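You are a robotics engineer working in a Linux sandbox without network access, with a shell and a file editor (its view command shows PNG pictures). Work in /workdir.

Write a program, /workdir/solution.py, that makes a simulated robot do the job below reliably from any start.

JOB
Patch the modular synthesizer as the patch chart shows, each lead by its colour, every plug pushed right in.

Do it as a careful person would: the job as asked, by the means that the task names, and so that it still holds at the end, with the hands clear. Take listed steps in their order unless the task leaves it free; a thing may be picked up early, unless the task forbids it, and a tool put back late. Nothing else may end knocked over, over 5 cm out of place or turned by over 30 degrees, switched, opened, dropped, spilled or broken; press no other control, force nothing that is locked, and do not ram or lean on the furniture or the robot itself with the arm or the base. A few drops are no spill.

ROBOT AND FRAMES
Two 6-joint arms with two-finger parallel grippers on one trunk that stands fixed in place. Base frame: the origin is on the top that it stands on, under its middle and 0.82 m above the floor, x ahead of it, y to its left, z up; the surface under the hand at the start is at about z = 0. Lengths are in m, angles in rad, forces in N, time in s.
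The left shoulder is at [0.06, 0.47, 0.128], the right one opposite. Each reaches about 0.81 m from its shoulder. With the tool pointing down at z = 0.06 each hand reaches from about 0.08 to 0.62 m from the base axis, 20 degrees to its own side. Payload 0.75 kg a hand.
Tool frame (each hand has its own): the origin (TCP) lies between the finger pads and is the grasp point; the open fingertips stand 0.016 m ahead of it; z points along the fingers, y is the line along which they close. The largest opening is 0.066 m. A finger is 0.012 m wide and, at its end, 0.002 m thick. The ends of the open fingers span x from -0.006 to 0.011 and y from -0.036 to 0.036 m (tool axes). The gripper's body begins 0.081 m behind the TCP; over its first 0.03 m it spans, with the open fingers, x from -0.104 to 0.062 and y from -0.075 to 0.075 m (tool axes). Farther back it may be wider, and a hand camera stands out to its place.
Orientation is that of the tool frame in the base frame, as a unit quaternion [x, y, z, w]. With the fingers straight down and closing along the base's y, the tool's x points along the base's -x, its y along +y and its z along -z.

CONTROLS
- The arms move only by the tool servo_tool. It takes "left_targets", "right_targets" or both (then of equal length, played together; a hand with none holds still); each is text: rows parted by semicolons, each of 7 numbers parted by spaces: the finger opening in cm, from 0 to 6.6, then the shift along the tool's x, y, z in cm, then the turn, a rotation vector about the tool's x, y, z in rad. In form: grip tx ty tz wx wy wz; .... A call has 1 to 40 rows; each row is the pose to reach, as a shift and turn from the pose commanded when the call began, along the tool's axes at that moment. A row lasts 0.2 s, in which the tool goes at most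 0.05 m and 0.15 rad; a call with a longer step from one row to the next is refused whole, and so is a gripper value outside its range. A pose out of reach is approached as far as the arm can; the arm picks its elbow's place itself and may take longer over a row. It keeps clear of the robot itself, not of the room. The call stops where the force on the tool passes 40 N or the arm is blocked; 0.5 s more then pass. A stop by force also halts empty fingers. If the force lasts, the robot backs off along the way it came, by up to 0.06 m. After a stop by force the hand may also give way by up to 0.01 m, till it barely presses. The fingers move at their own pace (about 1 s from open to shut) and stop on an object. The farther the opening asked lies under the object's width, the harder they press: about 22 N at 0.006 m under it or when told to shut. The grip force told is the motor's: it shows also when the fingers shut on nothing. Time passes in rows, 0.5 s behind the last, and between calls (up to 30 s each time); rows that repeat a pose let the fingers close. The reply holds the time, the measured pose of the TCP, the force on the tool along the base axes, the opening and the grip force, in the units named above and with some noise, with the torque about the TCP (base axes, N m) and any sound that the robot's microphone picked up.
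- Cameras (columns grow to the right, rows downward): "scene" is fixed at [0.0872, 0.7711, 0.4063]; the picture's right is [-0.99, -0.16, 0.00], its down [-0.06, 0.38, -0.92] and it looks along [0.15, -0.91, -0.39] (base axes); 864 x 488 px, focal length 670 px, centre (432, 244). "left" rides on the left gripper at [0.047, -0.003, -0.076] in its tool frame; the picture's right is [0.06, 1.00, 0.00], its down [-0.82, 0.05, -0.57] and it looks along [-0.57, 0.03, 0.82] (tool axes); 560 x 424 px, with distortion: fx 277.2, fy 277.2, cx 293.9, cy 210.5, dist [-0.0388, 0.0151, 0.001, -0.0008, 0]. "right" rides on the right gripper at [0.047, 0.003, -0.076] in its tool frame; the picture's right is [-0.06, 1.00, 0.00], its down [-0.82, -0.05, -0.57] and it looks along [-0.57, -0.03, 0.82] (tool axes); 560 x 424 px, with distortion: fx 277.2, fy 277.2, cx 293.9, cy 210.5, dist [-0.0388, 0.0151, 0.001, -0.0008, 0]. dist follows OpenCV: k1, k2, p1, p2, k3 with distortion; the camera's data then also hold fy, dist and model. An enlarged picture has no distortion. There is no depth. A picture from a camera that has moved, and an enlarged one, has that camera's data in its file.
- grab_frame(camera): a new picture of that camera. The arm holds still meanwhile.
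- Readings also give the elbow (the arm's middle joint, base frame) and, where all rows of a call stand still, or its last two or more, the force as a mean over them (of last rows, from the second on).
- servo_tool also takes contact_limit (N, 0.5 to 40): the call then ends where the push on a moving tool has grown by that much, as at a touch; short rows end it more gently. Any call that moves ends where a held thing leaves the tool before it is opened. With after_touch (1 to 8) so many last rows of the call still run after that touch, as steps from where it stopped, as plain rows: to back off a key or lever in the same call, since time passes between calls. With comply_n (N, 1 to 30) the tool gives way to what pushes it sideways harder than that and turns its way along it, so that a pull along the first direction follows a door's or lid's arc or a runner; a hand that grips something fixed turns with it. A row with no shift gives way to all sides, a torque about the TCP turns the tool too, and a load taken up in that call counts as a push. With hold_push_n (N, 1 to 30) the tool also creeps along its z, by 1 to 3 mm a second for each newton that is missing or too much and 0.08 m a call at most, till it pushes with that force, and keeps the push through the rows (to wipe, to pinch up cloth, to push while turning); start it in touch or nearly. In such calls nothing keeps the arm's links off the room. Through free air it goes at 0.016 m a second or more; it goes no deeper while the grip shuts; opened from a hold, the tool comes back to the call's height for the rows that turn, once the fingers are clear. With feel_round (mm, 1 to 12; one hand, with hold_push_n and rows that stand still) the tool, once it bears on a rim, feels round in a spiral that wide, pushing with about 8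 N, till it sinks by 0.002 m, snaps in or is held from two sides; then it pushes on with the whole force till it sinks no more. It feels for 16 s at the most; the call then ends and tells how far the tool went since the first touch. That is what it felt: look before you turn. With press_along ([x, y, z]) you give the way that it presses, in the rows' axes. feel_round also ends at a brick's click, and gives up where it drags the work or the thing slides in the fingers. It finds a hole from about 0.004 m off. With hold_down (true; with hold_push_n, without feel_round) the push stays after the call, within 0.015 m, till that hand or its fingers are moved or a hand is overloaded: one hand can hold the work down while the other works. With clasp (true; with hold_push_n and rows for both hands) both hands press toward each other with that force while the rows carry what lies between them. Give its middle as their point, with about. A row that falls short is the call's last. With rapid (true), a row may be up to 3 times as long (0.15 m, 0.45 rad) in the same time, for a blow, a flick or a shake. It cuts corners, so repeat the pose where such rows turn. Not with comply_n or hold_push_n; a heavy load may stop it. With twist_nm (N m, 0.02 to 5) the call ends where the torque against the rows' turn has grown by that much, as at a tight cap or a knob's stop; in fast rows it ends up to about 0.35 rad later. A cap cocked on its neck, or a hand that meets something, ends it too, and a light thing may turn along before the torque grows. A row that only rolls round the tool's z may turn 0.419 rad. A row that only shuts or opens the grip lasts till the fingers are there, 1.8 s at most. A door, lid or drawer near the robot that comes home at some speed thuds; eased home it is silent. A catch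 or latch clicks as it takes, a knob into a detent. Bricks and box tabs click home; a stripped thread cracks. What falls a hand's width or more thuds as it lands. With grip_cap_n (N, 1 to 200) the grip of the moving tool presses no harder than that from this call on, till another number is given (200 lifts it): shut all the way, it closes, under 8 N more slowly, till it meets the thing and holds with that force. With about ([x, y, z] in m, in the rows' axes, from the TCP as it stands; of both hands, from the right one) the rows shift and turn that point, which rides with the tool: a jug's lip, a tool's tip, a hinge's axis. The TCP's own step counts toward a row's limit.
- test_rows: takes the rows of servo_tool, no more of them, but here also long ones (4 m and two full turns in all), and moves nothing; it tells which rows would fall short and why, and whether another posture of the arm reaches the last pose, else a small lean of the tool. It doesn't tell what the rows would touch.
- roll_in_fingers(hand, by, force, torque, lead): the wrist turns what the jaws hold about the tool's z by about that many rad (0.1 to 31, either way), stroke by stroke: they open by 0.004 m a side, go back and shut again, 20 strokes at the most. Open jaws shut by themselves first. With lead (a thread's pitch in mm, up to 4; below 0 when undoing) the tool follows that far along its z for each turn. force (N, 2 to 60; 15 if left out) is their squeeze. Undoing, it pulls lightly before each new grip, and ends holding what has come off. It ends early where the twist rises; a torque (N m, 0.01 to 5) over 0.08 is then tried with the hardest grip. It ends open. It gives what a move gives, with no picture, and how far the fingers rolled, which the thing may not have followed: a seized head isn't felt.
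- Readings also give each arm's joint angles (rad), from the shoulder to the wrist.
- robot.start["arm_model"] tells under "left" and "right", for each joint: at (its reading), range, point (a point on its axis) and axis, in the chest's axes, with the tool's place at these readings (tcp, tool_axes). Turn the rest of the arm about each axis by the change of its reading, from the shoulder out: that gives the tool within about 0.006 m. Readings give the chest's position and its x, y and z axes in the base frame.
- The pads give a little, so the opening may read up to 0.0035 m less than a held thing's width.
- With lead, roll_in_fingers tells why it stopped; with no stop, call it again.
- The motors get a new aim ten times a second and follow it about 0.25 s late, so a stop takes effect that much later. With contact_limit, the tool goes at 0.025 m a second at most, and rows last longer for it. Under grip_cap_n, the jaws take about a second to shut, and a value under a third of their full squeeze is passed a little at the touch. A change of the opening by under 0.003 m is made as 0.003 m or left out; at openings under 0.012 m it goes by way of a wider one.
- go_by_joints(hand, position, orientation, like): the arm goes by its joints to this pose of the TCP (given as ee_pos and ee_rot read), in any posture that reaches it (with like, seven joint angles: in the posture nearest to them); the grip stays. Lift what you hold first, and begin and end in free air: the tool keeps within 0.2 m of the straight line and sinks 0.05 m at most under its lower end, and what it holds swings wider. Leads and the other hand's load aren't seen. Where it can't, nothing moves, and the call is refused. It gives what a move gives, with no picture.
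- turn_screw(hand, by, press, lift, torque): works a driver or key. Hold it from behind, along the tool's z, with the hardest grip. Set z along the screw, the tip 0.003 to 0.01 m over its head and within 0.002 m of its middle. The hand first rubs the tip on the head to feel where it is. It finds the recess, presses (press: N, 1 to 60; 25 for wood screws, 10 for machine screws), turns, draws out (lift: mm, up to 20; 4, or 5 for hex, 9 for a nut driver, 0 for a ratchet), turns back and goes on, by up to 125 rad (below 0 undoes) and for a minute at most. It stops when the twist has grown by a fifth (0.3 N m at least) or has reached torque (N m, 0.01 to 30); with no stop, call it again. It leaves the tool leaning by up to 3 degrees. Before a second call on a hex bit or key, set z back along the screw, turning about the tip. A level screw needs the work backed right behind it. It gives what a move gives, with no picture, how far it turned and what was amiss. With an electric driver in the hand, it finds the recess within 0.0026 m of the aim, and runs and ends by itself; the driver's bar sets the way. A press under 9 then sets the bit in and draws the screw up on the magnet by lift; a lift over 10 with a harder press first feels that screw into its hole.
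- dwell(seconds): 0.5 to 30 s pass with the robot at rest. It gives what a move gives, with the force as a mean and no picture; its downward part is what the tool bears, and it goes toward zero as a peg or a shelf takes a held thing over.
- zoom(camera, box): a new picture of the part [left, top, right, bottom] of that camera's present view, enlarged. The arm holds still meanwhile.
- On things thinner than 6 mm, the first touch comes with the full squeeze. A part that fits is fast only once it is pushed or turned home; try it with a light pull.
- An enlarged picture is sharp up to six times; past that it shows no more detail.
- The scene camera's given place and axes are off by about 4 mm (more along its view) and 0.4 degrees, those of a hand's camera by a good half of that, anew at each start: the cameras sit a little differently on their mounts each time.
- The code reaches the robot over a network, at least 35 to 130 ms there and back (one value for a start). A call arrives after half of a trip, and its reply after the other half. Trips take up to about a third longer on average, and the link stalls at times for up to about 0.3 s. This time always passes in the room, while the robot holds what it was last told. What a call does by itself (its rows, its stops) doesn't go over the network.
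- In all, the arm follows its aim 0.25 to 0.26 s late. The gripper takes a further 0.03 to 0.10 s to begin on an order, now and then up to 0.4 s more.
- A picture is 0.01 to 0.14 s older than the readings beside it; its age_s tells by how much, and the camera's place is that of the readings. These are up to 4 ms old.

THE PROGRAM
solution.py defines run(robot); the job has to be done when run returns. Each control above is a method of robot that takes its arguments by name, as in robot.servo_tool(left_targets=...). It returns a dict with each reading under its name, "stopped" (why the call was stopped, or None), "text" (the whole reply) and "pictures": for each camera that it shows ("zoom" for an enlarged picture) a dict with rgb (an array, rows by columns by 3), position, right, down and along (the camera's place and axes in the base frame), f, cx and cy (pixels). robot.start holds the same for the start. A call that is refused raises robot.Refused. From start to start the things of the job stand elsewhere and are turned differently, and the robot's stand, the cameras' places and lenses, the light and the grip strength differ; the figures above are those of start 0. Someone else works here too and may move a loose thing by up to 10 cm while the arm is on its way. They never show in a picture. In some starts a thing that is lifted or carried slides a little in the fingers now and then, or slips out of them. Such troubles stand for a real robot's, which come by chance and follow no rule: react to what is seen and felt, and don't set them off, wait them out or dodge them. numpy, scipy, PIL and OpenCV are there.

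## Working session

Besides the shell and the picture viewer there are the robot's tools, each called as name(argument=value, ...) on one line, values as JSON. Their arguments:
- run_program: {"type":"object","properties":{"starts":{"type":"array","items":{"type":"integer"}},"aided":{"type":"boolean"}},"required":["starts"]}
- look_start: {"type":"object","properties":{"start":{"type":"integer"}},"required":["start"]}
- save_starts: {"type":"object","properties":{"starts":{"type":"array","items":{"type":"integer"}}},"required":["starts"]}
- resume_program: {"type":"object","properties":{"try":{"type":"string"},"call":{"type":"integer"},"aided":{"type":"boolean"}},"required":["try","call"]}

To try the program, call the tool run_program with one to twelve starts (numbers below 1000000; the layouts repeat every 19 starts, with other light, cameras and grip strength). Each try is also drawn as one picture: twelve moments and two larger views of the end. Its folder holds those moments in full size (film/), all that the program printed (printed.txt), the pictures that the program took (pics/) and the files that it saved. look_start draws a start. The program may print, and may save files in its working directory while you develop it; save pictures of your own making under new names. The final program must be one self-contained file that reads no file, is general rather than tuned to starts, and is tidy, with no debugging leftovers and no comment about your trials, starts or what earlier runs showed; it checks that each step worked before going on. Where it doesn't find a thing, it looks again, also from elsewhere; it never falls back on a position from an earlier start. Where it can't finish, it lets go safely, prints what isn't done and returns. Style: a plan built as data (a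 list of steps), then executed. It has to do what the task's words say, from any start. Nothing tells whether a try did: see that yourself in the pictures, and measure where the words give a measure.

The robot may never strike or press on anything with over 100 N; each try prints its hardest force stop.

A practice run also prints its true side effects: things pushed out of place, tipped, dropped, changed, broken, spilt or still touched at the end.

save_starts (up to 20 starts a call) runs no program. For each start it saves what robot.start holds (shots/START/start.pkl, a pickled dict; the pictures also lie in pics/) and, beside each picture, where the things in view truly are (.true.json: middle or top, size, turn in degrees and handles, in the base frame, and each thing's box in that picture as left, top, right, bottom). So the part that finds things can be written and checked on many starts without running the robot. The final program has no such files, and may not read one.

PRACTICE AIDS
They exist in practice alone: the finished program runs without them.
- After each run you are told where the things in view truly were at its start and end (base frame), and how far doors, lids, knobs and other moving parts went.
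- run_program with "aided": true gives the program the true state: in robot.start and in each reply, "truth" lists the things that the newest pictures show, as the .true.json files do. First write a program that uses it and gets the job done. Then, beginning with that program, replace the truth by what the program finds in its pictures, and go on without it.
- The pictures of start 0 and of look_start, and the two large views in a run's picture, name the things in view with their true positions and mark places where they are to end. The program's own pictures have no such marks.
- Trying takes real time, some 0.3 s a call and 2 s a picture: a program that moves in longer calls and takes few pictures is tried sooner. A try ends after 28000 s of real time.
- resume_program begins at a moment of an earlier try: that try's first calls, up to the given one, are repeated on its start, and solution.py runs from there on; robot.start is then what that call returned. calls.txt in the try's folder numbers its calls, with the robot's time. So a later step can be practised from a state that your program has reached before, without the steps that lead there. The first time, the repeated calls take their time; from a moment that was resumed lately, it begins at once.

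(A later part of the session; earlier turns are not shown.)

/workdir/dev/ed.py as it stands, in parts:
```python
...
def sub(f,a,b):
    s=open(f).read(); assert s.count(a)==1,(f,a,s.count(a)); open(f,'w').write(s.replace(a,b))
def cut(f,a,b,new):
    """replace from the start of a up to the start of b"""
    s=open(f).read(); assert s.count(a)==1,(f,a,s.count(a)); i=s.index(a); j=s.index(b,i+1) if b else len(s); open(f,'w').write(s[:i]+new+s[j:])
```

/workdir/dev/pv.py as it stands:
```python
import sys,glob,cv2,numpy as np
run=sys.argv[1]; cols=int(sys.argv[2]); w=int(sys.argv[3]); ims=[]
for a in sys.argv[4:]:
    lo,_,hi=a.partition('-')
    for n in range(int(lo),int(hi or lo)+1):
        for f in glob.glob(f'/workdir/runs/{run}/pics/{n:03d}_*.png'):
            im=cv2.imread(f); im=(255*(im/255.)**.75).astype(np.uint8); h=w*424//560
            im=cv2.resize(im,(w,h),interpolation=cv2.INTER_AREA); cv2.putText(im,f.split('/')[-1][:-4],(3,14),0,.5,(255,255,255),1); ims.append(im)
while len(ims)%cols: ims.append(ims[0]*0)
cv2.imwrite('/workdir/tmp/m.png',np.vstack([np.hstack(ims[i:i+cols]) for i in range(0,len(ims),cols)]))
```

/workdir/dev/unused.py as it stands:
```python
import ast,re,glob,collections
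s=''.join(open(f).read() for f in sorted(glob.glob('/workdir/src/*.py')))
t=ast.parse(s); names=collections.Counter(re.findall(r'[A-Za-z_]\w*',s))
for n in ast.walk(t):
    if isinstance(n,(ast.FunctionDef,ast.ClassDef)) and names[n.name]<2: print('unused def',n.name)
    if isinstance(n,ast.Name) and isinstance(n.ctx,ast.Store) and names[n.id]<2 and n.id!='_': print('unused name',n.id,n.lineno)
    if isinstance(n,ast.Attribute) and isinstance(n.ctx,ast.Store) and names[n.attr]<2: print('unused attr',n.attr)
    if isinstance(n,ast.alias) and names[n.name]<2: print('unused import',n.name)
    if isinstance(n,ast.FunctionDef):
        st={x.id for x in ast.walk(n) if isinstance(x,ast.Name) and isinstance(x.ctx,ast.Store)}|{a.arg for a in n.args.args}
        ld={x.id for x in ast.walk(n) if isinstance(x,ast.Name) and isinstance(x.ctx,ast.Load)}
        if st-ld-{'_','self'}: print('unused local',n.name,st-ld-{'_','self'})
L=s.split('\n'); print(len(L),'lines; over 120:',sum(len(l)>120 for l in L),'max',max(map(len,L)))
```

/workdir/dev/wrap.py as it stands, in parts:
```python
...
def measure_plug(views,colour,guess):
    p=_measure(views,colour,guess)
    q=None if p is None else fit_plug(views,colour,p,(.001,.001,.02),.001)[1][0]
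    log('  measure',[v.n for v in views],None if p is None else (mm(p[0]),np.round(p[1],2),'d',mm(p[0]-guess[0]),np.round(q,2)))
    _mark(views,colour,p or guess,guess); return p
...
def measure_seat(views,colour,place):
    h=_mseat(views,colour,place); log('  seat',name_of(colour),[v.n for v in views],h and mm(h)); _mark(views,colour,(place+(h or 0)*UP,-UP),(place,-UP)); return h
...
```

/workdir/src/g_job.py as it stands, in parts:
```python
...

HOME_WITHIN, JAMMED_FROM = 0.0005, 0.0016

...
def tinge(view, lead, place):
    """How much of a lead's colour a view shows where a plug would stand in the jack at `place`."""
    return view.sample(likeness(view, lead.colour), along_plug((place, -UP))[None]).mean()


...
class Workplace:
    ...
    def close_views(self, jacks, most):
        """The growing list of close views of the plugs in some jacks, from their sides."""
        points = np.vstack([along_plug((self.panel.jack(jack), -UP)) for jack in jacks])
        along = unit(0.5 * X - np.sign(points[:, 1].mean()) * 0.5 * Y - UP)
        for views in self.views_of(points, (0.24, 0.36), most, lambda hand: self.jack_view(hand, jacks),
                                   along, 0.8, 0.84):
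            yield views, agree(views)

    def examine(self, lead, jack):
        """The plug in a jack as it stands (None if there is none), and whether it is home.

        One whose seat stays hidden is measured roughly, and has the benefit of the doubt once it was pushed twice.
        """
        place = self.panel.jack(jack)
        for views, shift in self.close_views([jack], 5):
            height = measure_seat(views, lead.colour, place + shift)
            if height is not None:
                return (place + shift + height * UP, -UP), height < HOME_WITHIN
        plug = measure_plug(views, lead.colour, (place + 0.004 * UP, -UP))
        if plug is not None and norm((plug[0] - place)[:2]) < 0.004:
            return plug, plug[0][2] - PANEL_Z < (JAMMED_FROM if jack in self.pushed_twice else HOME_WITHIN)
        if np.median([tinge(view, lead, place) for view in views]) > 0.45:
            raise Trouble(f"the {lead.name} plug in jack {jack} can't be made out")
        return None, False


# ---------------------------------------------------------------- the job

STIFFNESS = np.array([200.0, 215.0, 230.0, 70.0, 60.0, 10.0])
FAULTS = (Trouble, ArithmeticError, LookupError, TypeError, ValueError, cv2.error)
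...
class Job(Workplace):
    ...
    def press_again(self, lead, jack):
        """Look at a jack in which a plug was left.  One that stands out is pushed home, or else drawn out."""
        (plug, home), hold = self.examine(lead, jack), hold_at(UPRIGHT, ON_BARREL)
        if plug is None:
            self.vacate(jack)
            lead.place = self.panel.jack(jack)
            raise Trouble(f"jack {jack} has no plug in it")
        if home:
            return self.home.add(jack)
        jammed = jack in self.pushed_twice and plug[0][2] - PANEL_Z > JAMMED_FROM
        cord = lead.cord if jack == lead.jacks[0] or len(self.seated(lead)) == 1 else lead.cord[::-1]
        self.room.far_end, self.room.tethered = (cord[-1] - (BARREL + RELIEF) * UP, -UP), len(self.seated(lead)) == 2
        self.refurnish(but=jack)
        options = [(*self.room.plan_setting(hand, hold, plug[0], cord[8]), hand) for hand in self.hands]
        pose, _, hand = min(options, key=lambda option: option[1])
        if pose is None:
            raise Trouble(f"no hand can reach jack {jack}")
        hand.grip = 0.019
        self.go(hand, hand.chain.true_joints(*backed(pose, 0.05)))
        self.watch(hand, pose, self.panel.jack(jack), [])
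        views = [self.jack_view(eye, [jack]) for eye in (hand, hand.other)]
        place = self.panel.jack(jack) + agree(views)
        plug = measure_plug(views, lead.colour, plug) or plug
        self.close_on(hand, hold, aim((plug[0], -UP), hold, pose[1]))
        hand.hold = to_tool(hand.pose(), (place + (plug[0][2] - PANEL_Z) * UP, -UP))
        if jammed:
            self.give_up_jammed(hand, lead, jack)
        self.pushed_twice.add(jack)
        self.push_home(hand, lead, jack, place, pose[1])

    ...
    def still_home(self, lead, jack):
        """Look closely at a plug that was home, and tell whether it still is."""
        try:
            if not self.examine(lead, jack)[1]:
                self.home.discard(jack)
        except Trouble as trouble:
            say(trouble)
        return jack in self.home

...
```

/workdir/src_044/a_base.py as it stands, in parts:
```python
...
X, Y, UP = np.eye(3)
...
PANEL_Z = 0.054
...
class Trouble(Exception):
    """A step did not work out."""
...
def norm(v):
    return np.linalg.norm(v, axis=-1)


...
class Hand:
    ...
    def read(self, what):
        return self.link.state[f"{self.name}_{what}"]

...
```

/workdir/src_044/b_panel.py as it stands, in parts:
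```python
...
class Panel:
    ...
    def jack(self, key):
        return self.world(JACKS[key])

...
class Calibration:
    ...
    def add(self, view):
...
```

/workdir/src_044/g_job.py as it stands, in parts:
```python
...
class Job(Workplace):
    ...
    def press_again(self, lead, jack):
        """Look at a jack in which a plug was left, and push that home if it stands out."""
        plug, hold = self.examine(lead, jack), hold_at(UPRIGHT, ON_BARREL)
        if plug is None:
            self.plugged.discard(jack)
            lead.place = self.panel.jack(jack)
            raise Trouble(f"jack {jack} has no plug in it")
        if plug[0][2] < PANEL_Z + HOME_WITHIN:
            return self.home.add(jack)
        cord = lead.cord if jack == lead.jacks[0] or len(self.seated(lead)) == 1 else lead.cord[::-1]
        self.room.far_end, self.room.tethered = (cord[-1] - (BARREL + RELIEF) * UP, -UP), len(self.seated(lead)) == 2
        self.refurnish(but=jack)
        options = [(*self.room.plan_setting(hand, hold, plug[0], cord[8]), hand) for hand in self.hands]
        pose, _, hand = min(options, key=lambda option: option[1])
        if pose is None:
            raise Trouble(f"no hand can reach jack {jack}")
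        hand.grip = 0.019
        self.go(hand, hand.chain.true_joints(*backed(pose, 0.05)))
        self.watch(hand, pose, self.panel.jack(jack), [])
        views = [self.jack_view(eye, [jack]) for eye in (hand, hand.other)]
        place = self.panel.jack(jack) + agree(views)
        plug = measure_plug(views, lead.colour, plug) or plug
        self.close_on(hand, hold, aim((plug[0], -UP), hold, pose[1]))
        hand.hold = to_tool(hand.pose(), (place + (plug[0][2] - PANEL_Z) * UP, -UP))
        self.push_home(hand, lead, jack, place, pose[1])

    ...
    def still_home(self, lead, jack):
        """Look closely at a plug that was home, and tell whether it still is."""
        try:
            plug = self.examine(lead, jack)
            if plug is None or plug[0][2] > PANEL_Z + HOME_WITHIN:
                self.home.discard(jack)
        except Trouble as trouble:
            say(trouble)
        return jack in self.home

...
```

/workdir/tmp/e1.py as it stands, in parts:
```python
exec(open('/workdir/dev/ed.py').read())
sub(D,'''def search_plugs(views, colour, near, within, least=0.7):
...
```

```bash
cd /workdir; python3 - <<'E'
exec(open('/workdir/dev/ed.py').read())
cut(G,"    def examine(self, lead, jack):","\n\n# ---------------------------------------------------------------- the job",'''    def examine(self, lead, jack):
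        """The plug in a jack as it stands; None if there is none."""
        place = self.panel.jack(jack)
        for views, shift in self.close_views([jack], 5):
            height = measure_seat(views, lead.colour, place + shift)
            if height is not None:
                return place + shift + height * UP, -UP
        plug = measure_plug(views, lead.colour, (place + 0.004 * UP, -UP))
        if plug is not None and norm((plug[0] - place)[:2]) < 0.004:
            return plug
        if np.median([tinge(view, lead, place) for view in views]) > 0.45:
            raise Trouble(f"the {lead.name} plug in jack {jack} can't be made out")
        return None
''')
sub(G,"(plug, home), hold = self.examine(lead, jack), hold_at","plug, hold = self.examine(lead, jack), hold_at")
sub(G,"        if home:\n            return self.home.add(jack)\n","        if plug[0][2] < PANEL_Z + HOME_WITHIN:\n            return self.home.add(jack)\n")
sub(G,"plug[0][2] - PANEL_Z > JAMMED_FROM","plug[0][2] > PANEL_Z + JAMMED_FROM")
sub(G,'''            if not self.examine(lead, jack)[1]:
''','''            plug = self.examine(lead, jack)
            if plug is None or plug[0][2] > PANEL_Z + HOME_WITHIN:
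''')
sub(G,"0.0005, 0.0016","0.0005, 0.0012")
E
diff src_044/g_job.py src/g_job.py; python3 dev/unused.py
```

```text
5c5
< HOME_WITHIN, JAMMED_FROM = 0.0005, 0.0016
---
> HOME_WITHIN, JAMMED_FROM = 0.0005, 0.0012
47a48
>     `pushed_twice` are those whose plug has been gripped and pushed a second time.
58c59
<         self.plugged, self.home, self.unseen = set(), set(), set()
---
>         self.plugged, self.home, self.unseen, self.pushed_twice = set(), set(), set(), set()
510,514c511
<         """Push a plug that is in its jack until it is seen to be home, and let it go.
< 
<         One whose seat stays hidden passes as home only when it has been gripped and pushed a second time.
<         """
<         again = jack in self.plugged
---
>         """Push a plug that is in its jack until it is seen to be home, and let it go."""
530,531c527
<                 self.draw_out(hand, lead, jack)
<                 raise Trouble(f"the {lead.name} plug jams in jack {jack}")
---
>                 self.give_up_jammed(hand, lead, jack)
535c531
<         if not (again if height is None else height < HOME_WITHIN):
---
>         if height is None or height > HOME_WITHIN:
539,540c535,537
<     def draw_out(self, hand, lead, jack):
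<         """Take a plug out of its jack again and lay it down, so that a loop of its cord can spring open."""
---
>     def give_up_jammed(self, hand, lead, jack):
>         """Take a jammed plug out of its jack and lay it down, so that a loop of its cord can spring open."""
>         hand.balked.append(hand.joints())
542c539
<         self.plugged.discard(jack)
---
>         self.vacate(jack)
544a542,546
>         raise Trouble(f"the {lead.name} plug jams in jack {jack}")
> 
>     def vacate(self, jack):
>         self.plugged.discard(jack)
>         self.pushed_twice.discard(jack)
547c549
<         """Look at a jack in which a plug was left, and push that home if it stands out."""
---
>         """Look at a jack in which a plug was left.  One that stands out is pushed home, or else drawn out."""
550c552
<             self.plugged.discard(jack)
---
>             self.vacate(jack)
554a557
>         jammed = jack in self.pushed_twice and plug[0][2] > PANEL_Z + JAMMED_FROM
569a573,575
>         if jammed:
>             self.give_up_jammed(hand, lead, jack)
>         self.pushed_twice.add(jack)
unused import numpy
2445 lines; over 120: 0 max 120
```

```bash
cd /workdir; mkdir -p src_048; cp src/*.py src_048/; cat src/*.py > solution.py; python3 -m py_compile solution.py && tail -3 solution.py
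```

```text
        say("Not done: no lead is patched.")
    for lead, jack in job.undone():
        say(f"Not done: the {lead.name} lead is not home in the jack in column {jack[0] + 1}, row {jack[1] + 1}.")
```

run_program(starts=[63,64,65,66,67,68])

```text
start 63: the program ran to its end; ended at 2744 s after 1593 calls; force stops 0; side effects: none; picture: runs/048_start63/film.png
truly, at the start (base frame, m): red patch lead middle [0.262, 0.238, 0.01]; red plug middle [0.238, 0.144, 0.013], turned 94.0 degrees; red plug middle [0.282, 0.143, 0.013], turned 53.0 degrees; yellow patch lead middle [0.254, -0.359, 0.01]; yellow plug middle [0.233, -0.265, 0.013], turned 110.0 degrees; yellow plug middle [0.278, -0.266, 0.013], turned 128.0 degrees; blue patch lead middle [0.354, 0.236, 0.01]; blue plug middle [0.33, 0.143, 0.013], turned 148.0 degrees; blue plug middle [0.374, 0.142, 0.013], turned 45.0 degrees; green patch lead middle [0.346, -0.36, 0.01]; green plug middle [0.325, -0.266, 0.013], turned 94.0 degrees; green plug middle [0.37, -0.267, 0.013], turned 97.0 degrees; purple patch lead middle [0.445, 0.235, 0.01]; purple plug middle [0.422, 0.142, 0.013], turned 95.0 degrees; purple plug middle [0.466, 0.141, 0.013], turned 137.0 degrees; orange patch lead middle [0.438, -0.361, 0.01]
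truly, at the end (base frame, m): red patch lead middle [0.4, 0.03, 0.105]; red plug middle [0.351, 0.058, 0.064], turned -152.0 degrees; red plug middle [0.35, 0.01, 0.064], turned -135.0 degrees; yellow patch lead middle [0.313, 0.012, 0.096]; yellow plug middle [0.317, 0.059, 0.064], turned -167.0 degrees; yellow plug middle [0.35, -0.038, 0.064], turned -90.0 degrees; blue patch lead middle [0.354, -0.026, 0.116]; blue plug middle [0.349, -0.086, 0.064], turned 138.0 degrees; blue plug middle [0.282, 0.011, 0.064], turned -17.0 degrees; green patch lead middle [0.307, -0.109, 0.136]; green plug middle [0.316, -0.037, 0.064], turned 42.0 degrees; green plug middle [0.314, -0.181, 0.064], turned -65.0 degrees; purple patch lead middle [0.333, -0.119, 0.102]; purple plug middle [0.315, -0.133, 0.064], turned -117.0 degrees; purple plug middle [0.315, -0.085, 0.064], turned 122.0 degrees; orange patch lead middle [0.321, -0.112, 0.09]
yellow lead, jack (2, 0): the left hand doesn't get to the plug; trying again
blue lead: the right hand has missed the cord
purple lead, jack (4, 1): the purple plug had to be pulled free; trying again

start 64: the program ran to its end; ended at 2373 s after 1398 calls; force stops 0; side effects: none; picture: runs/048_start64/film.png
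truly, at the start (base frame, m): red patch lead middle [0.262, 0.133, 0.01]; red plug middle [0.24, 0.039, 0.013], turned 95.0 degrees; red plug middle [0.284, 0.039, 0.013], turned 53.0 degrees; yellow patch lead middle [0.259, -0.464, 0.01]; yellow plug middle [0.238, -0.37, 0.013], turned 107.0 degrees; yellow plug middle [0.282, -0.371, 0.013], turned 129.0 degrees; blue patch lead middle [0.354, 0.132, 0.01]; blue plug middle [0.332, 0.038, 0.013], turned 150.0 degrees; blue plug middle [0.376, 0.038, 0.013], turned 46.0 degrees; green patch lead middle [0.351, -0.465, 0.01]; green plug middle [0.33, -0.371, 0.013], turned 95.0 degrees; green plug middle [0.374, -0.371, 0.013], turned 98.0 degrees; purple patch lead middle [0.446, 0.132, 0.01]; purple plug middle [0.424, 0.038, 0.013], turned 96.0 degrees; purple plug middle [0.468, 0.038, 0.013], turned 137.0 degrees; orange patch lead middle [0.443, -0.465, 0.01]
truly, at the end (base frame, m): red patch lead middle [0.402, -0.069, 0.11]; red plug middle [0.352, -0.094, 0.064], turned 82.0 degrees; red plug middle [0.352, -0.046, 0.064], turned 43.0 degrees; yellow patch lead middle [0.34, -0.098, 0.088]; yellow plug middle [0.318, -0.046, 0.064], turned 10.0 degrees; yellow plug middle [0.352, -0.142, 0.064], turned 11.0 degrees; blue patch lead middle [0.353, -0.124, 0.115]; blue plug middle [0.352, -0.19, 0.064], turned -73.0 degrees; blue plug middle [0.284, -0.094, 0.064], turned -161.0 degrees; green patch lead middle [0.305, -0.243, 0.105]; green plug middle [0.318, -0.142, 0.064], turned -159.0 degrees; green plug middle [0.317, -0.286, 0.064], turned 43.0 degrees; purple patch lead middle [0.362, -0.215, 0.086]; purple plug middle [0.318, -0.19, 0.064], turned 82.0 degrees; purple plug middle [0.317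, -0.238, 0.064], turned -39.0 degrees; orange patch lead middle [0.33, -0.225, 0.111]
red lead, jack (0, 0): the red plug is not seen to be home in jack (0, 0); trying again
orange lead, jack (5, 0): the left hand has no plug in its fingers; trying again

start 65: the program ran to its end; ended at 2634 s after 1512 calls; force stops 0; side effects: none; picture: runs/048_start65/film.png
truly, at the start (base frame, m): red patch lead middle [0.253, 0.202, 0.01]; red plug middle [0.228, 0.109, 0.013], turned 91.0 degrees; red plug middle [0.272, 0.108, 0.013], turned 52.0 degrees; yellow patch lead middle [0.236, -0.394, 0.01]; yellow plug middle [0.217, -0.3, 0.013], turned 108.0 degrees; yellow plug middle [0.261, -0.301, 0.013], turned 128.0 degrees; blue patch lead middle [0.345, 0.199, 0.01]; blue plug middle [0.32, 0.106, 0.013], turned 148.0 degrees; blue plug middle [0.364, 0.105, 0.013], turned 43.0 degrees; green patch lead middle [0.328, -0.397, 0.01]; green plug middle [0.308, -0.303, 0.013], turned 91.0 degrees; green plug middle [0.353, -0.304, 0.013], turned 101.0 degrees; purple patch lead middle [0.437, 0.197, 0.01]; purple plug middle [0.412, 0.104, 0.013], turned 95.0 degrees; purple plug middle [0.456, 0.102, 0.013], turned 136.0 degrees; orange patch lead middle [0.42, -0.4, 0.01]
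truly, at the end (base frame, m): red patch lead middle [0.384, 0.001, 0.097]; red plug middle [0.339, 0.021, 0.064], turned -154.0 degrees; red plug middle [0.337, -0.027, 0.064], turned -61.0 degrees; yellow patch lead middle [0.359, -0.006, 0.108]; yellow plug middle [0.336, -0.075, 0.064], turned 52.0 degrees; yellow plug middle [0.305, 0.022, 0.064], turned 171.0 degrees; blue patch lead middle [0.334, -0.055, 0.118]; blue plug middle [0.335, -0.123, 0.064], turned -146.0 degrees; blue plug middle [0.269, -0.025, 0.064], turned -152.0 degrees; green patch lead middle [0.329, -0.147, 0.135]; green plug middle [0.302, -0.074, 0.064], turned -77.0 degrees; green plug middle [0.298, -0.218, 0.064], turned -84.0 degrees; purple patch lead middle [0.348, -0.131, 0.103]; purple plug middle [0.299, -0.17, 0.064], turned -100.0 degrees; purple plug middle [0.301, -0.122, 0.064], turned 164.0 degrees; orange patch lead middle [0.33, -0.156, 0.125]
yellow lead, jack (0, 1): the yellow plug is not seen to be home in jack (0, 1); trying again

start 66: the program ran to its end; ended at 2867 s after 1717 calls; force stops 0; side effects: none; picture: runs/048_start66/film.png
truly, at the start (base frame, m): red patch lead middle [0.199, 0.265, 0.01]; red plug middle [0.178, 0.17, 0.013], turned 97.0 degrees; red plug middle [0.222, 0.171, 0.013], turned 55.0 degrees; yellow patch lead middle [0.207, -0.332, 0.01]; yellow plug middle [0.184, -0.239, 0.013], turned 109.0 degrees; yellow plug middle [0.228, -0.238, 0.013], turned 129.0 degrees; blue patch lead middle [0.291, 0.266, 0.01]; blue plug middle [0.27, 0.172, 0.013], turned 149.0 degrees; blue plug middle [0.314, 0.172, 0.013], turned 48.0 degrees; green patch lead middle [0.299, -0.331, 0.01]; green plug middle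 [0.276, -0.237, 0.013], turned 95.0 degrees; green plug middle [0.32, -0.237, 0.013], turned 101.0 degrees; purple patch lead middle [0.383, 0.267, 0.01]; purple plug middle [0.362, 0.173, 0.013], turned 100.0 degrees; purple plug middle [0.406, 0.174, 0.013], turned 141.0 degrees; orange patch lead middle [0.391, -0.33, 0.01]
truly, at the end (base frame, m): red patch lead middle [0.342, 0.081, 0.104]; red plug middle [0.292, 0.042, 0.064], turned -108.0 degrees; red plug middle [0.292, 0.09, 0.064], turned -134.0 degrees; yellow patch lead middle [0.321, 0.059, 0.111]; yellow plug middle [0.258, 0.089, 0.064], turned -51.0 degrees; yellow plug middle [0.293, -0.006, 0.064], turned -116.0 degrees; blue patch lead middle [0.286, 0.029, 0.108]; blue plug middle [0.224, 0.041, 0.064], turned -165.0 degrees; blue plug middle [0.293, -0.054, 0.064], turned 31.0 degrees; green patch lead middle [0.275, -0.067, 0.089]; green plug middle [0.26, -0.151, 0.064], turned 50.0 degrees; green plug middle [0.259, -0.007, 0.064], turned -17.0 degrees; purple patch lead middle [0.272, -0.125, 0.084]; purple plug middle [0.26, -0.103, 0.064], turned -177.0 degrees; purple plug middle [0.259, -0.055, 0.064], turned -58.0 degrees; orange patch lead middle [0.236, -0.128, 0.094]
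purple lead, jack (4, 1): the right hand was stopped: stopped in row 2 (left hand): the held thing left the tool; the commanded pose is now the measured one; trying again
purple lead, jack (4, 1): the purple plug is not seen to be home in jack (4, 1); trying again
orange lead: the right hand has missed the cord
green lead, jack (2, 1): the green plug jams in jack (2, 1); trying again

start 67: the program ran to its end; ended at 2526 s after 1485 calls; force stops 0; side effects: none; picture: runs/048_start67/film.png
truly, at the start (base frame, m): red patch lead middle [0.2, 0.235, 0.01]; red plug middle [0.182, 0.14, 0.013], turned 98.0 degrees; red plug middle [0.226, 0.142, 0.013], turned 58.0 degrees; yellow patch lead middle [0.224, -0.362, 0.01]; yellow plug middle [0.198, -0.269, 0.013], turned 109.0 degrees; yellow plug middle [0.242, -0.267, 0.013], turned 132.0 degrees; blue patch lead middle [0.292, 0.238, 0.01]; blue plug middle [0.274, 0.143, 0.013], turned 152.0 degrees; blue plug middle [0.317, 0.145, 0.013], turned 48.0 degrees; green patch lead middle [0.315, -0.358, 0.01]; green plug middle [0.29, -0.265, 0.013], turned 97.0 degrees; green plug middle [0.334, -0.263, 0.013], turned 103.0 degrees; purple patch lead middle [0.384, 0.242, 0.01]; purple plug middle [0.365, 0.147, 0.013], turned 100.0 degrees; purple plug middle [0.409, 0.149, 0.013], turned 141.0 degrees; orange patch lead middle [0.407, -0.354, 0.01]
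truly, at the end (base frame, m): red patch lead middle [0.345, 0.052, 0.11]; red plug middle [0.3, 0.013, 0.064], turned 171.0 degrees; red plug middle [0.298, 0.061, 0.064], turned 9.0 degrees; yellow patch lead middle [0.295, -0.023, 0.087]; yellow plug middle [0.264, 0.06, 0.064], turned -36.0 degrees; yellow plug middle [0.302, -0.035, 0.064], turned -85.0 degrees; blue patch lead middle [0.3, 0.0, 0.107]; blue plug middle [0.232, 0.01, 0.064], turned -155.0 degrees; blue plug middle [0.304, -0.083, 0.064], turned 2.0 degrees; green patch lead middle [0.25, -0.112, 0.09]; green plug middle [0.268, -0.036, 0.064], turned 37.0 degrees; green plug middle [0.274, -0.18, 0.064], turned 126.0 degrees; purple patch lead middle [0.3, -0.08, 0.106]; purple plug middle [0.27, -0.084, 0.064], turned 126.0 degrees; purple plug middle [0.272, -0.132, 0.064], turned 86.0 degrees; orange patch lead middle [0.271, -0.103, 0.098]

start 68: the program ran to its end; ended at 3155 s after 1897 calls; force stops 1, the hardest at 40 N; side effects: none; picture: runs/048_start68/film.png
truly, at the start (base frame, m): red patch lead middle [0.248, 0.131, 0.01]; red plug middle [0.226, 0.037, 0.013], turned 94.0 degrees; red plug middle [0.27, 0.037, 0.013], turned 55.0 degrees; yellow patch lead middle [0.247, -0.466, 0.01]; yellow plug middle [0.225, -0.372, 0.013], turned 106.0 degrees; yellow plug middle [0.27, -0.372, 0.013], turned 130.0 degrees; blue patch lead middle [0.34, 0.13, 0.01]; blue plug middle [0.318, 0.037, 0.013], turned 149.0 degrees; blue plug middle [0.362, 0.037, 0.013], turned 48.0 degrees; green patch lead middle [0.339, -0.466, 0.01]; green plug middle [0.317, -0.372, 0.013], turned 95.0 degrees; green plug middle [0.362, -0.372, 0.013], turned 102.0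 degrees; purple patch lead middle [0.432, 0.13, 0.01]; purple plug middle [0.41, 0.037, 0.013], turned 97.0 degrees; purple plug middle [0.454, 0.037, 0.013], turned 139.0 degrees; orange patch lead middle [0.431, -0.466, 0.01]
truly, at the end (base frame, m): red patch lead middle [0.389, -0.072, 0.107]; red plug middle [0.339, -0.047, 0.064], turned 0.0 degrees; red plug middle [0.339, -0.095, 0.064], turned -126.0 degrees; yellow patch lead middle [0.353, -0.1, 0.106]; yellow plug middle [0.305, -0.047, 0.064], turned -129.0 degrees; yellow plug middle [0.339, -0.143, 0.064], turned 84.0 degrees; blue patch lead middle [0.343, -0.123, 0.085]; blue plug middle [0.339, -0.191, 0.064], turned -130.0 degrees; blue plug middle [0.271, -0.095, 0.064], turned -80.0 degrees; green patch lead middle [0.332, -0.213, 0.125]; green plug middle [0.305, -0.143, 0.064], turned -64.0 degrees; green plug middle [0.305, -0.287, 0.064], turned 25.0 degrees; purple patch lead middle [0.341, -0.195, 0.109]; purple plug middle [0.305, -0.191, 0.064], turned 120.0 degrees; purple plug middle [0.305, -0.239, 0.064], turned 100.0 degrees; orange patch lead middle [0.306, -0.224, 0.11]
purple lead, jack (4, 1): the plug has shifted in the fingers; trying again
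purple lead, jack (4, 1): the left hand has no plug in its fingers; trying again
orange lead, jack (3, 2): no loose orange plug is to be seen; trying again
the right hand was stopped: out of reach; trying again
orange lead, jack (3, 2): the right hand was stopped: stopped in row 2 (right hand): the force on the tool passed its limit at 40 N (the readings are from after the stop); the commanded pose is now the measured one; trying again
```

```bash
cd /workdir; cat > dev/last.py <<'E'
import sys,glob,cv2,numpy as np,os
ims=[]
for d in sorted(sum([glob.glob(f'/workdir/runs/{a}*') for a in sys.argv[1:]],[])):
    fs=sorted(glob.glob(d+'/pics/*_zoom.png'),key=lambda f:int(os.path.basename(f).split('_')[0]))[-4:]
    for f in fs:
        im=cv2.imread(f); im=(255*(im/255.)**.75).astype(np.uint8); im=cv2.resize(im,(400,303),interpolation=cv2.INTER_AREA)
        cv2.putText(im,d[-7:]+' '+os.path.basename(f)[:-9],(3,14),0,.5,(255,255,255),1); ims.append(im)
cv2.imwrite('/workdir/tmp/m.png',np.vstack([np.hstack(ims[i:i+4]) for i in range(0,len(ims),4)]))
E
python3 dev/last.py 048; ls runs/048_start68/film; grep -v "servo_tool$" runs/048_start68/calls.txt | grep -v -E "zoom|grab" | head
```

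```text
00_0s.png
01_84s.png
02_140s.png
03_285s.png
04_556s.png
05_848s.png
06_1044s.png
07_1437s.png
08_1963s.png
09_2551s.png
10_2827s.png
11_3155s.png
1436 2357.5 s go_by_joints
```

View /workdir/tmp/m.png

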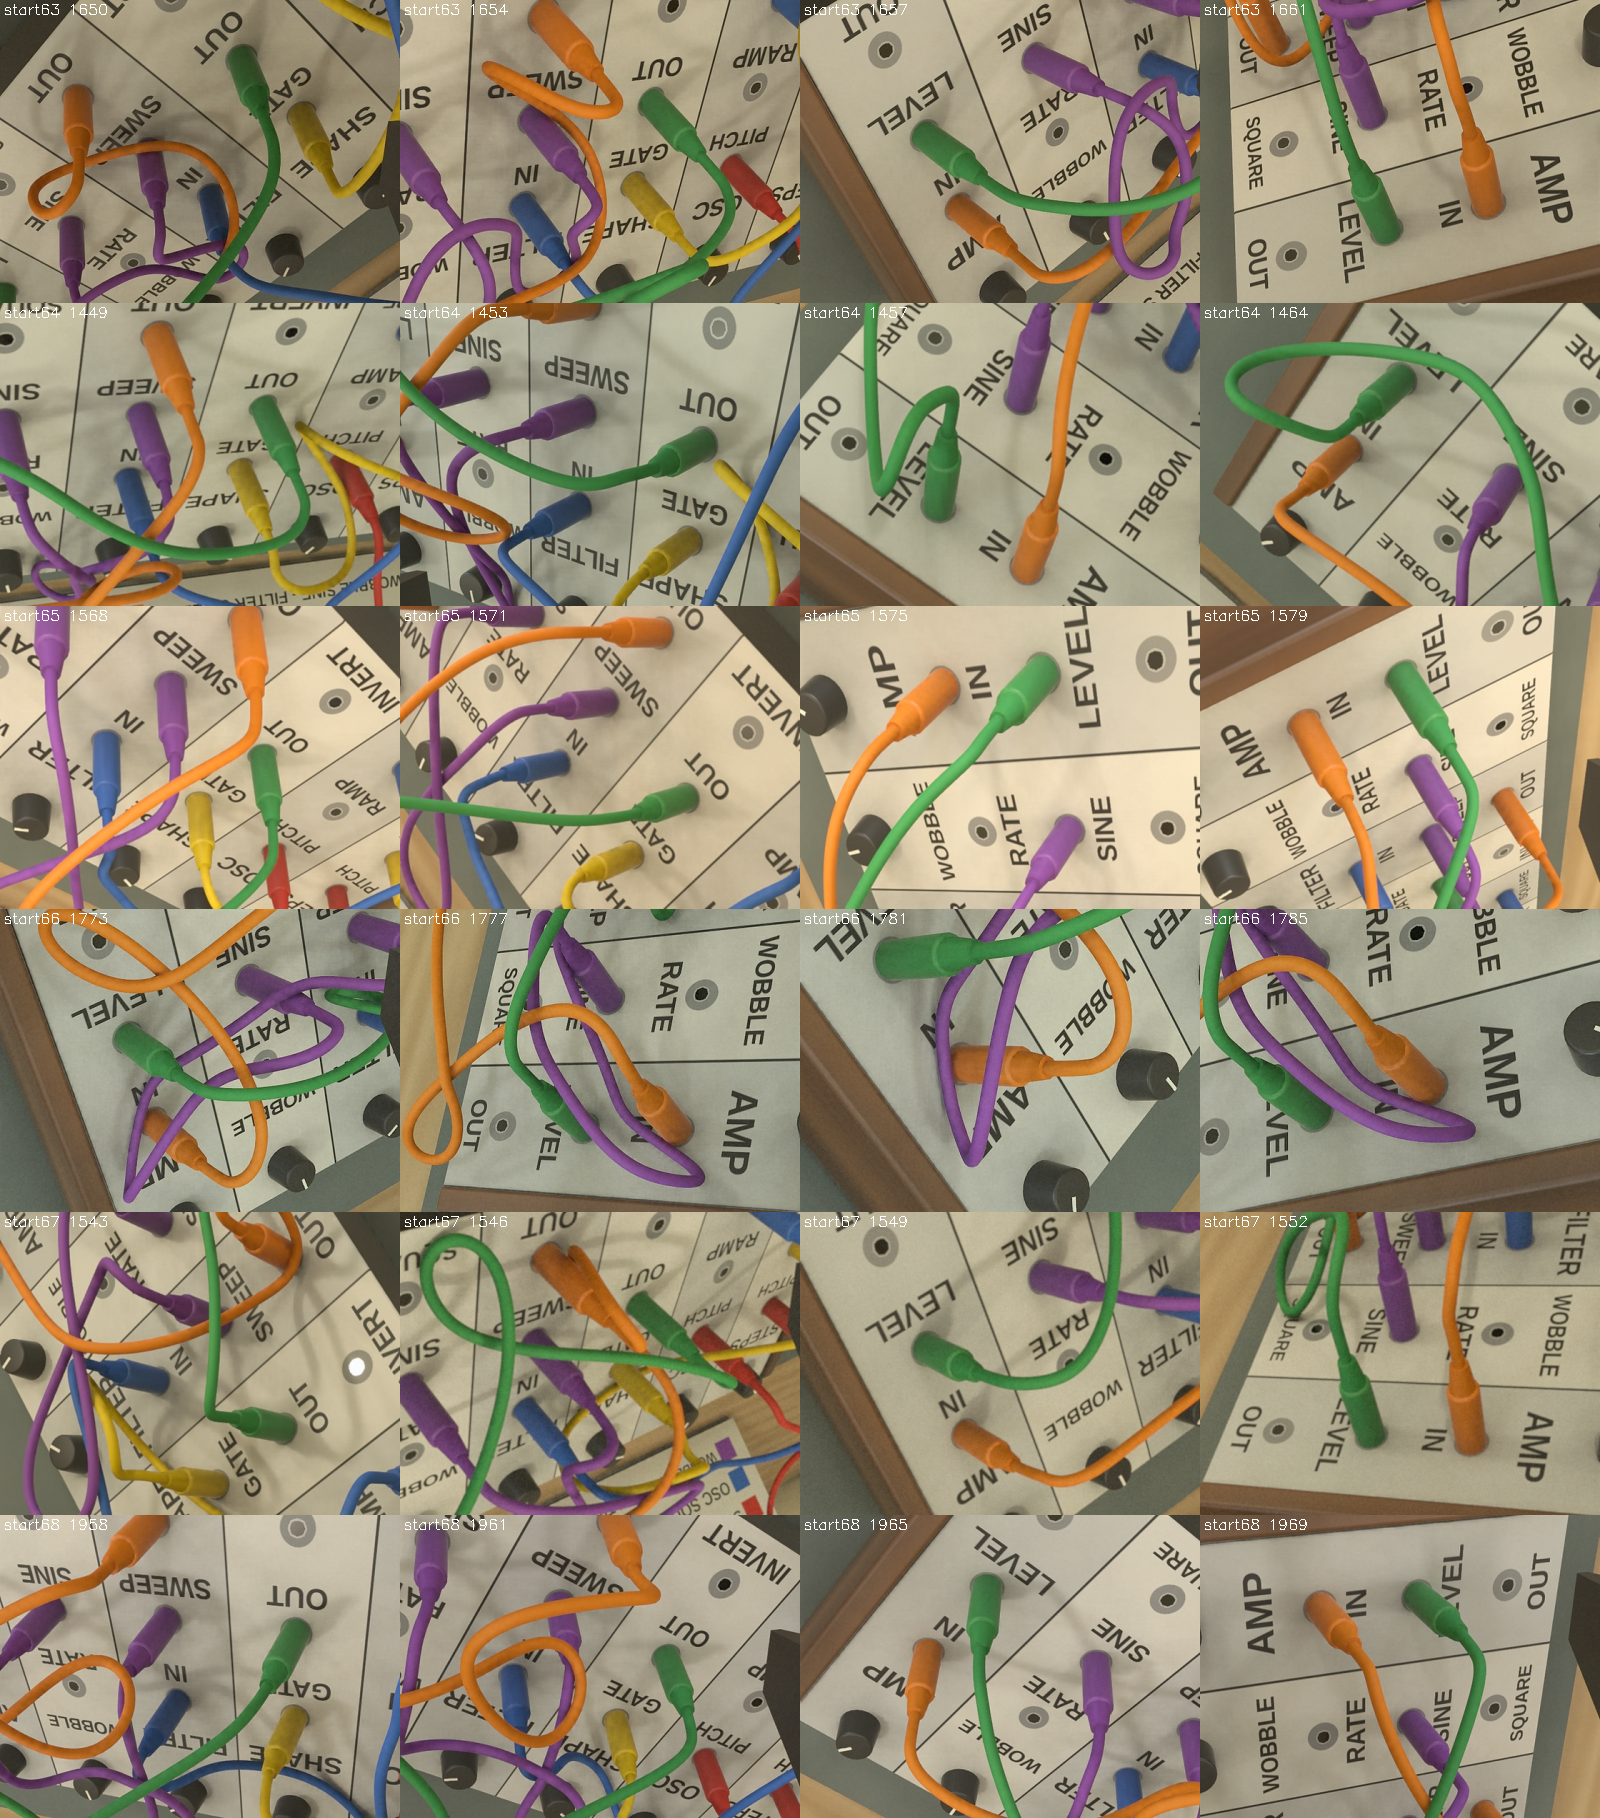

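```bash
cd /workdir; ls runs/048_start66/pics | grep png | sort -n | awk -F_ '$1>1500' | tr '\n' ' '; echo; ls runs/048_start68/pics | grep png | sort -n | awk -F_ '$1>1330 && $1<1620' | tr '\n' ' '; echo; python3 - <<'E'
L=open('/workdir/runs/048_start68/calls.txt').read().splitlines()
print(' '.join(f"{l.split()[0]}:{l.split()[3][:2]}@{float(l.split()[1]):.0f}" for l in L if l.split()[0].isdigit() and 1290<int(l.split()[0])<1560 and 'servo' not in l))
E
python3 dev/pv.py 048_start66 5 320 1530-1600 1755-1770
```

```text
1502_zoom.png 1503_zoom.png 1510_left.png 1514_right.png 1517_right.png 1521_zoom.png 1525_zoom.png 1545_zoom.png 1546_zoom.png 1560_left.png 1563_zoom.png 1567_zoom.png 1586_zoom.png 1587_zoom.png 1594_zoom.png 1595_zoom.png 1602_zoom.png 1603_zoom.png 1610_zoom.png 1611_zoom.png 1627_left.png 1631_right.png 1634_right.png 1637_right.png 1640_left.png 1643_left.png 1646_right.png 1653_zoom.png 1658_zoom.png 1679_zoom.png 1680_zoom.png 1704_zoom.png 1705_zoom.png 1722_right.png 1725_zoom.png 1729_zoom.png 1736_zoom.png 1737_zoom.png 1741_zoom.png 1742_zoom.png 1747_right.png 1751_left.png 1754_right.png 1758_zoom.png 1761_zoom.png 1766_zoom.png 1769_zoom.png 1773_zoom.png 1777_zoom.png 1781_zoom.png 1785_zoom.png 
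1341_zoom.png 1342_zoom.png 1346_zoom.png 1347_zoom.png 1354_right.png 1357_right.png 1362_right.png 1365_right.png 1369_right.png 1373_right.png 1377_right.png 1381_right.png 1384_right.png 1387_right.png 1390_right.png 1394_right.png 1398_right.png 1402_right.png 1406_right.png 1410_right.png 1414_right.png 1418_right.png 1421_right.png 1425_right.png 1430_right.png 1434_right.png 1437_right.png 1444_left.png 1449_right.png 1453_right.png 1459_left.png 1462_right.png 1465_right.png 1468_right.png 1472_right.png 1479_right.png 1483_right.png 1487_right.png 1491_zoom.png 1495_zoom.png 1517_right.png 1520_right.png 1524_right.png 1529_right.png 1532_right.png 1536_right.png 1539_right.png 1542_right.png 1545_right.png 1560_right.png 1565_right.png 1570_right.png 1574_left.png 1577_right.png 1581_zoom.png 1585_zoom.png 1606_zoom.png 1607_zoom.png 
1294:gr@2029 1297:gr@2039 1301:gr@2050 1305:gr@2065 1308:gr@2070 1312:gr@2078 1315:gr@2086 1318:gr@2092 1321:gr@2099 1325:gr@2108 1329:gr@2116 1333:gr@2124 1337:gr@2132 1341:gr@2140 1345:gr@2147 1349:gr@2158 1352:gr@2164 1356:gr@2172 1360:gr@2182 1364:gr@2191 1367:gr@2197 1374:gr@2219 1379:gr@2232 1383:gr@2240 1389:gr@2254 1392:gr@2261 1395:gr@2265 1398:gr@2270 1402:gr@2282 1407:gr@2298 1411:gr@2311 1415:gr@2318 1419:zo@2327 1423:zo@2337 1436:go@2358 1445:gr@2376 1448:gr@2381 1452:gr@2388 1457:gr@2405 1460:gr@2413 1463:gr@2423 1466:gr@2426 1469:gr@2432 1472:gr@2437 1487:gr@2472 1492:gr@2484 1497:gr@2496 1501:gr@2511 1504:gr@2517 1508:zo@2525 1512:zo@2534 1532:zo@2569 1533:zo@2569
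```

View /workdir/tmp/m.png

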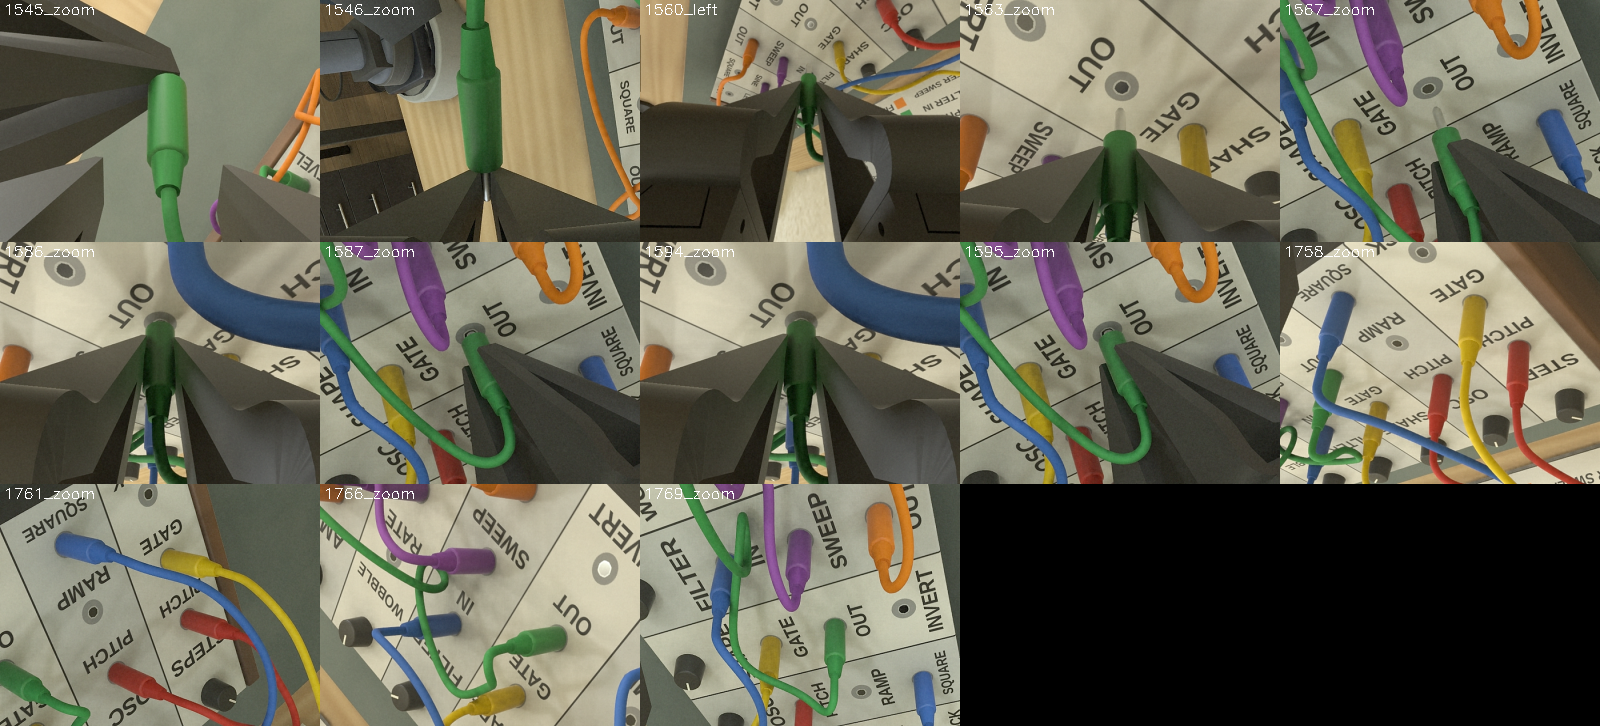

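```bash
cd /workdir; python3 dev/pv.py 048_start68 5 320 1354-1365 1444-1607
```

```text
(no output)
```

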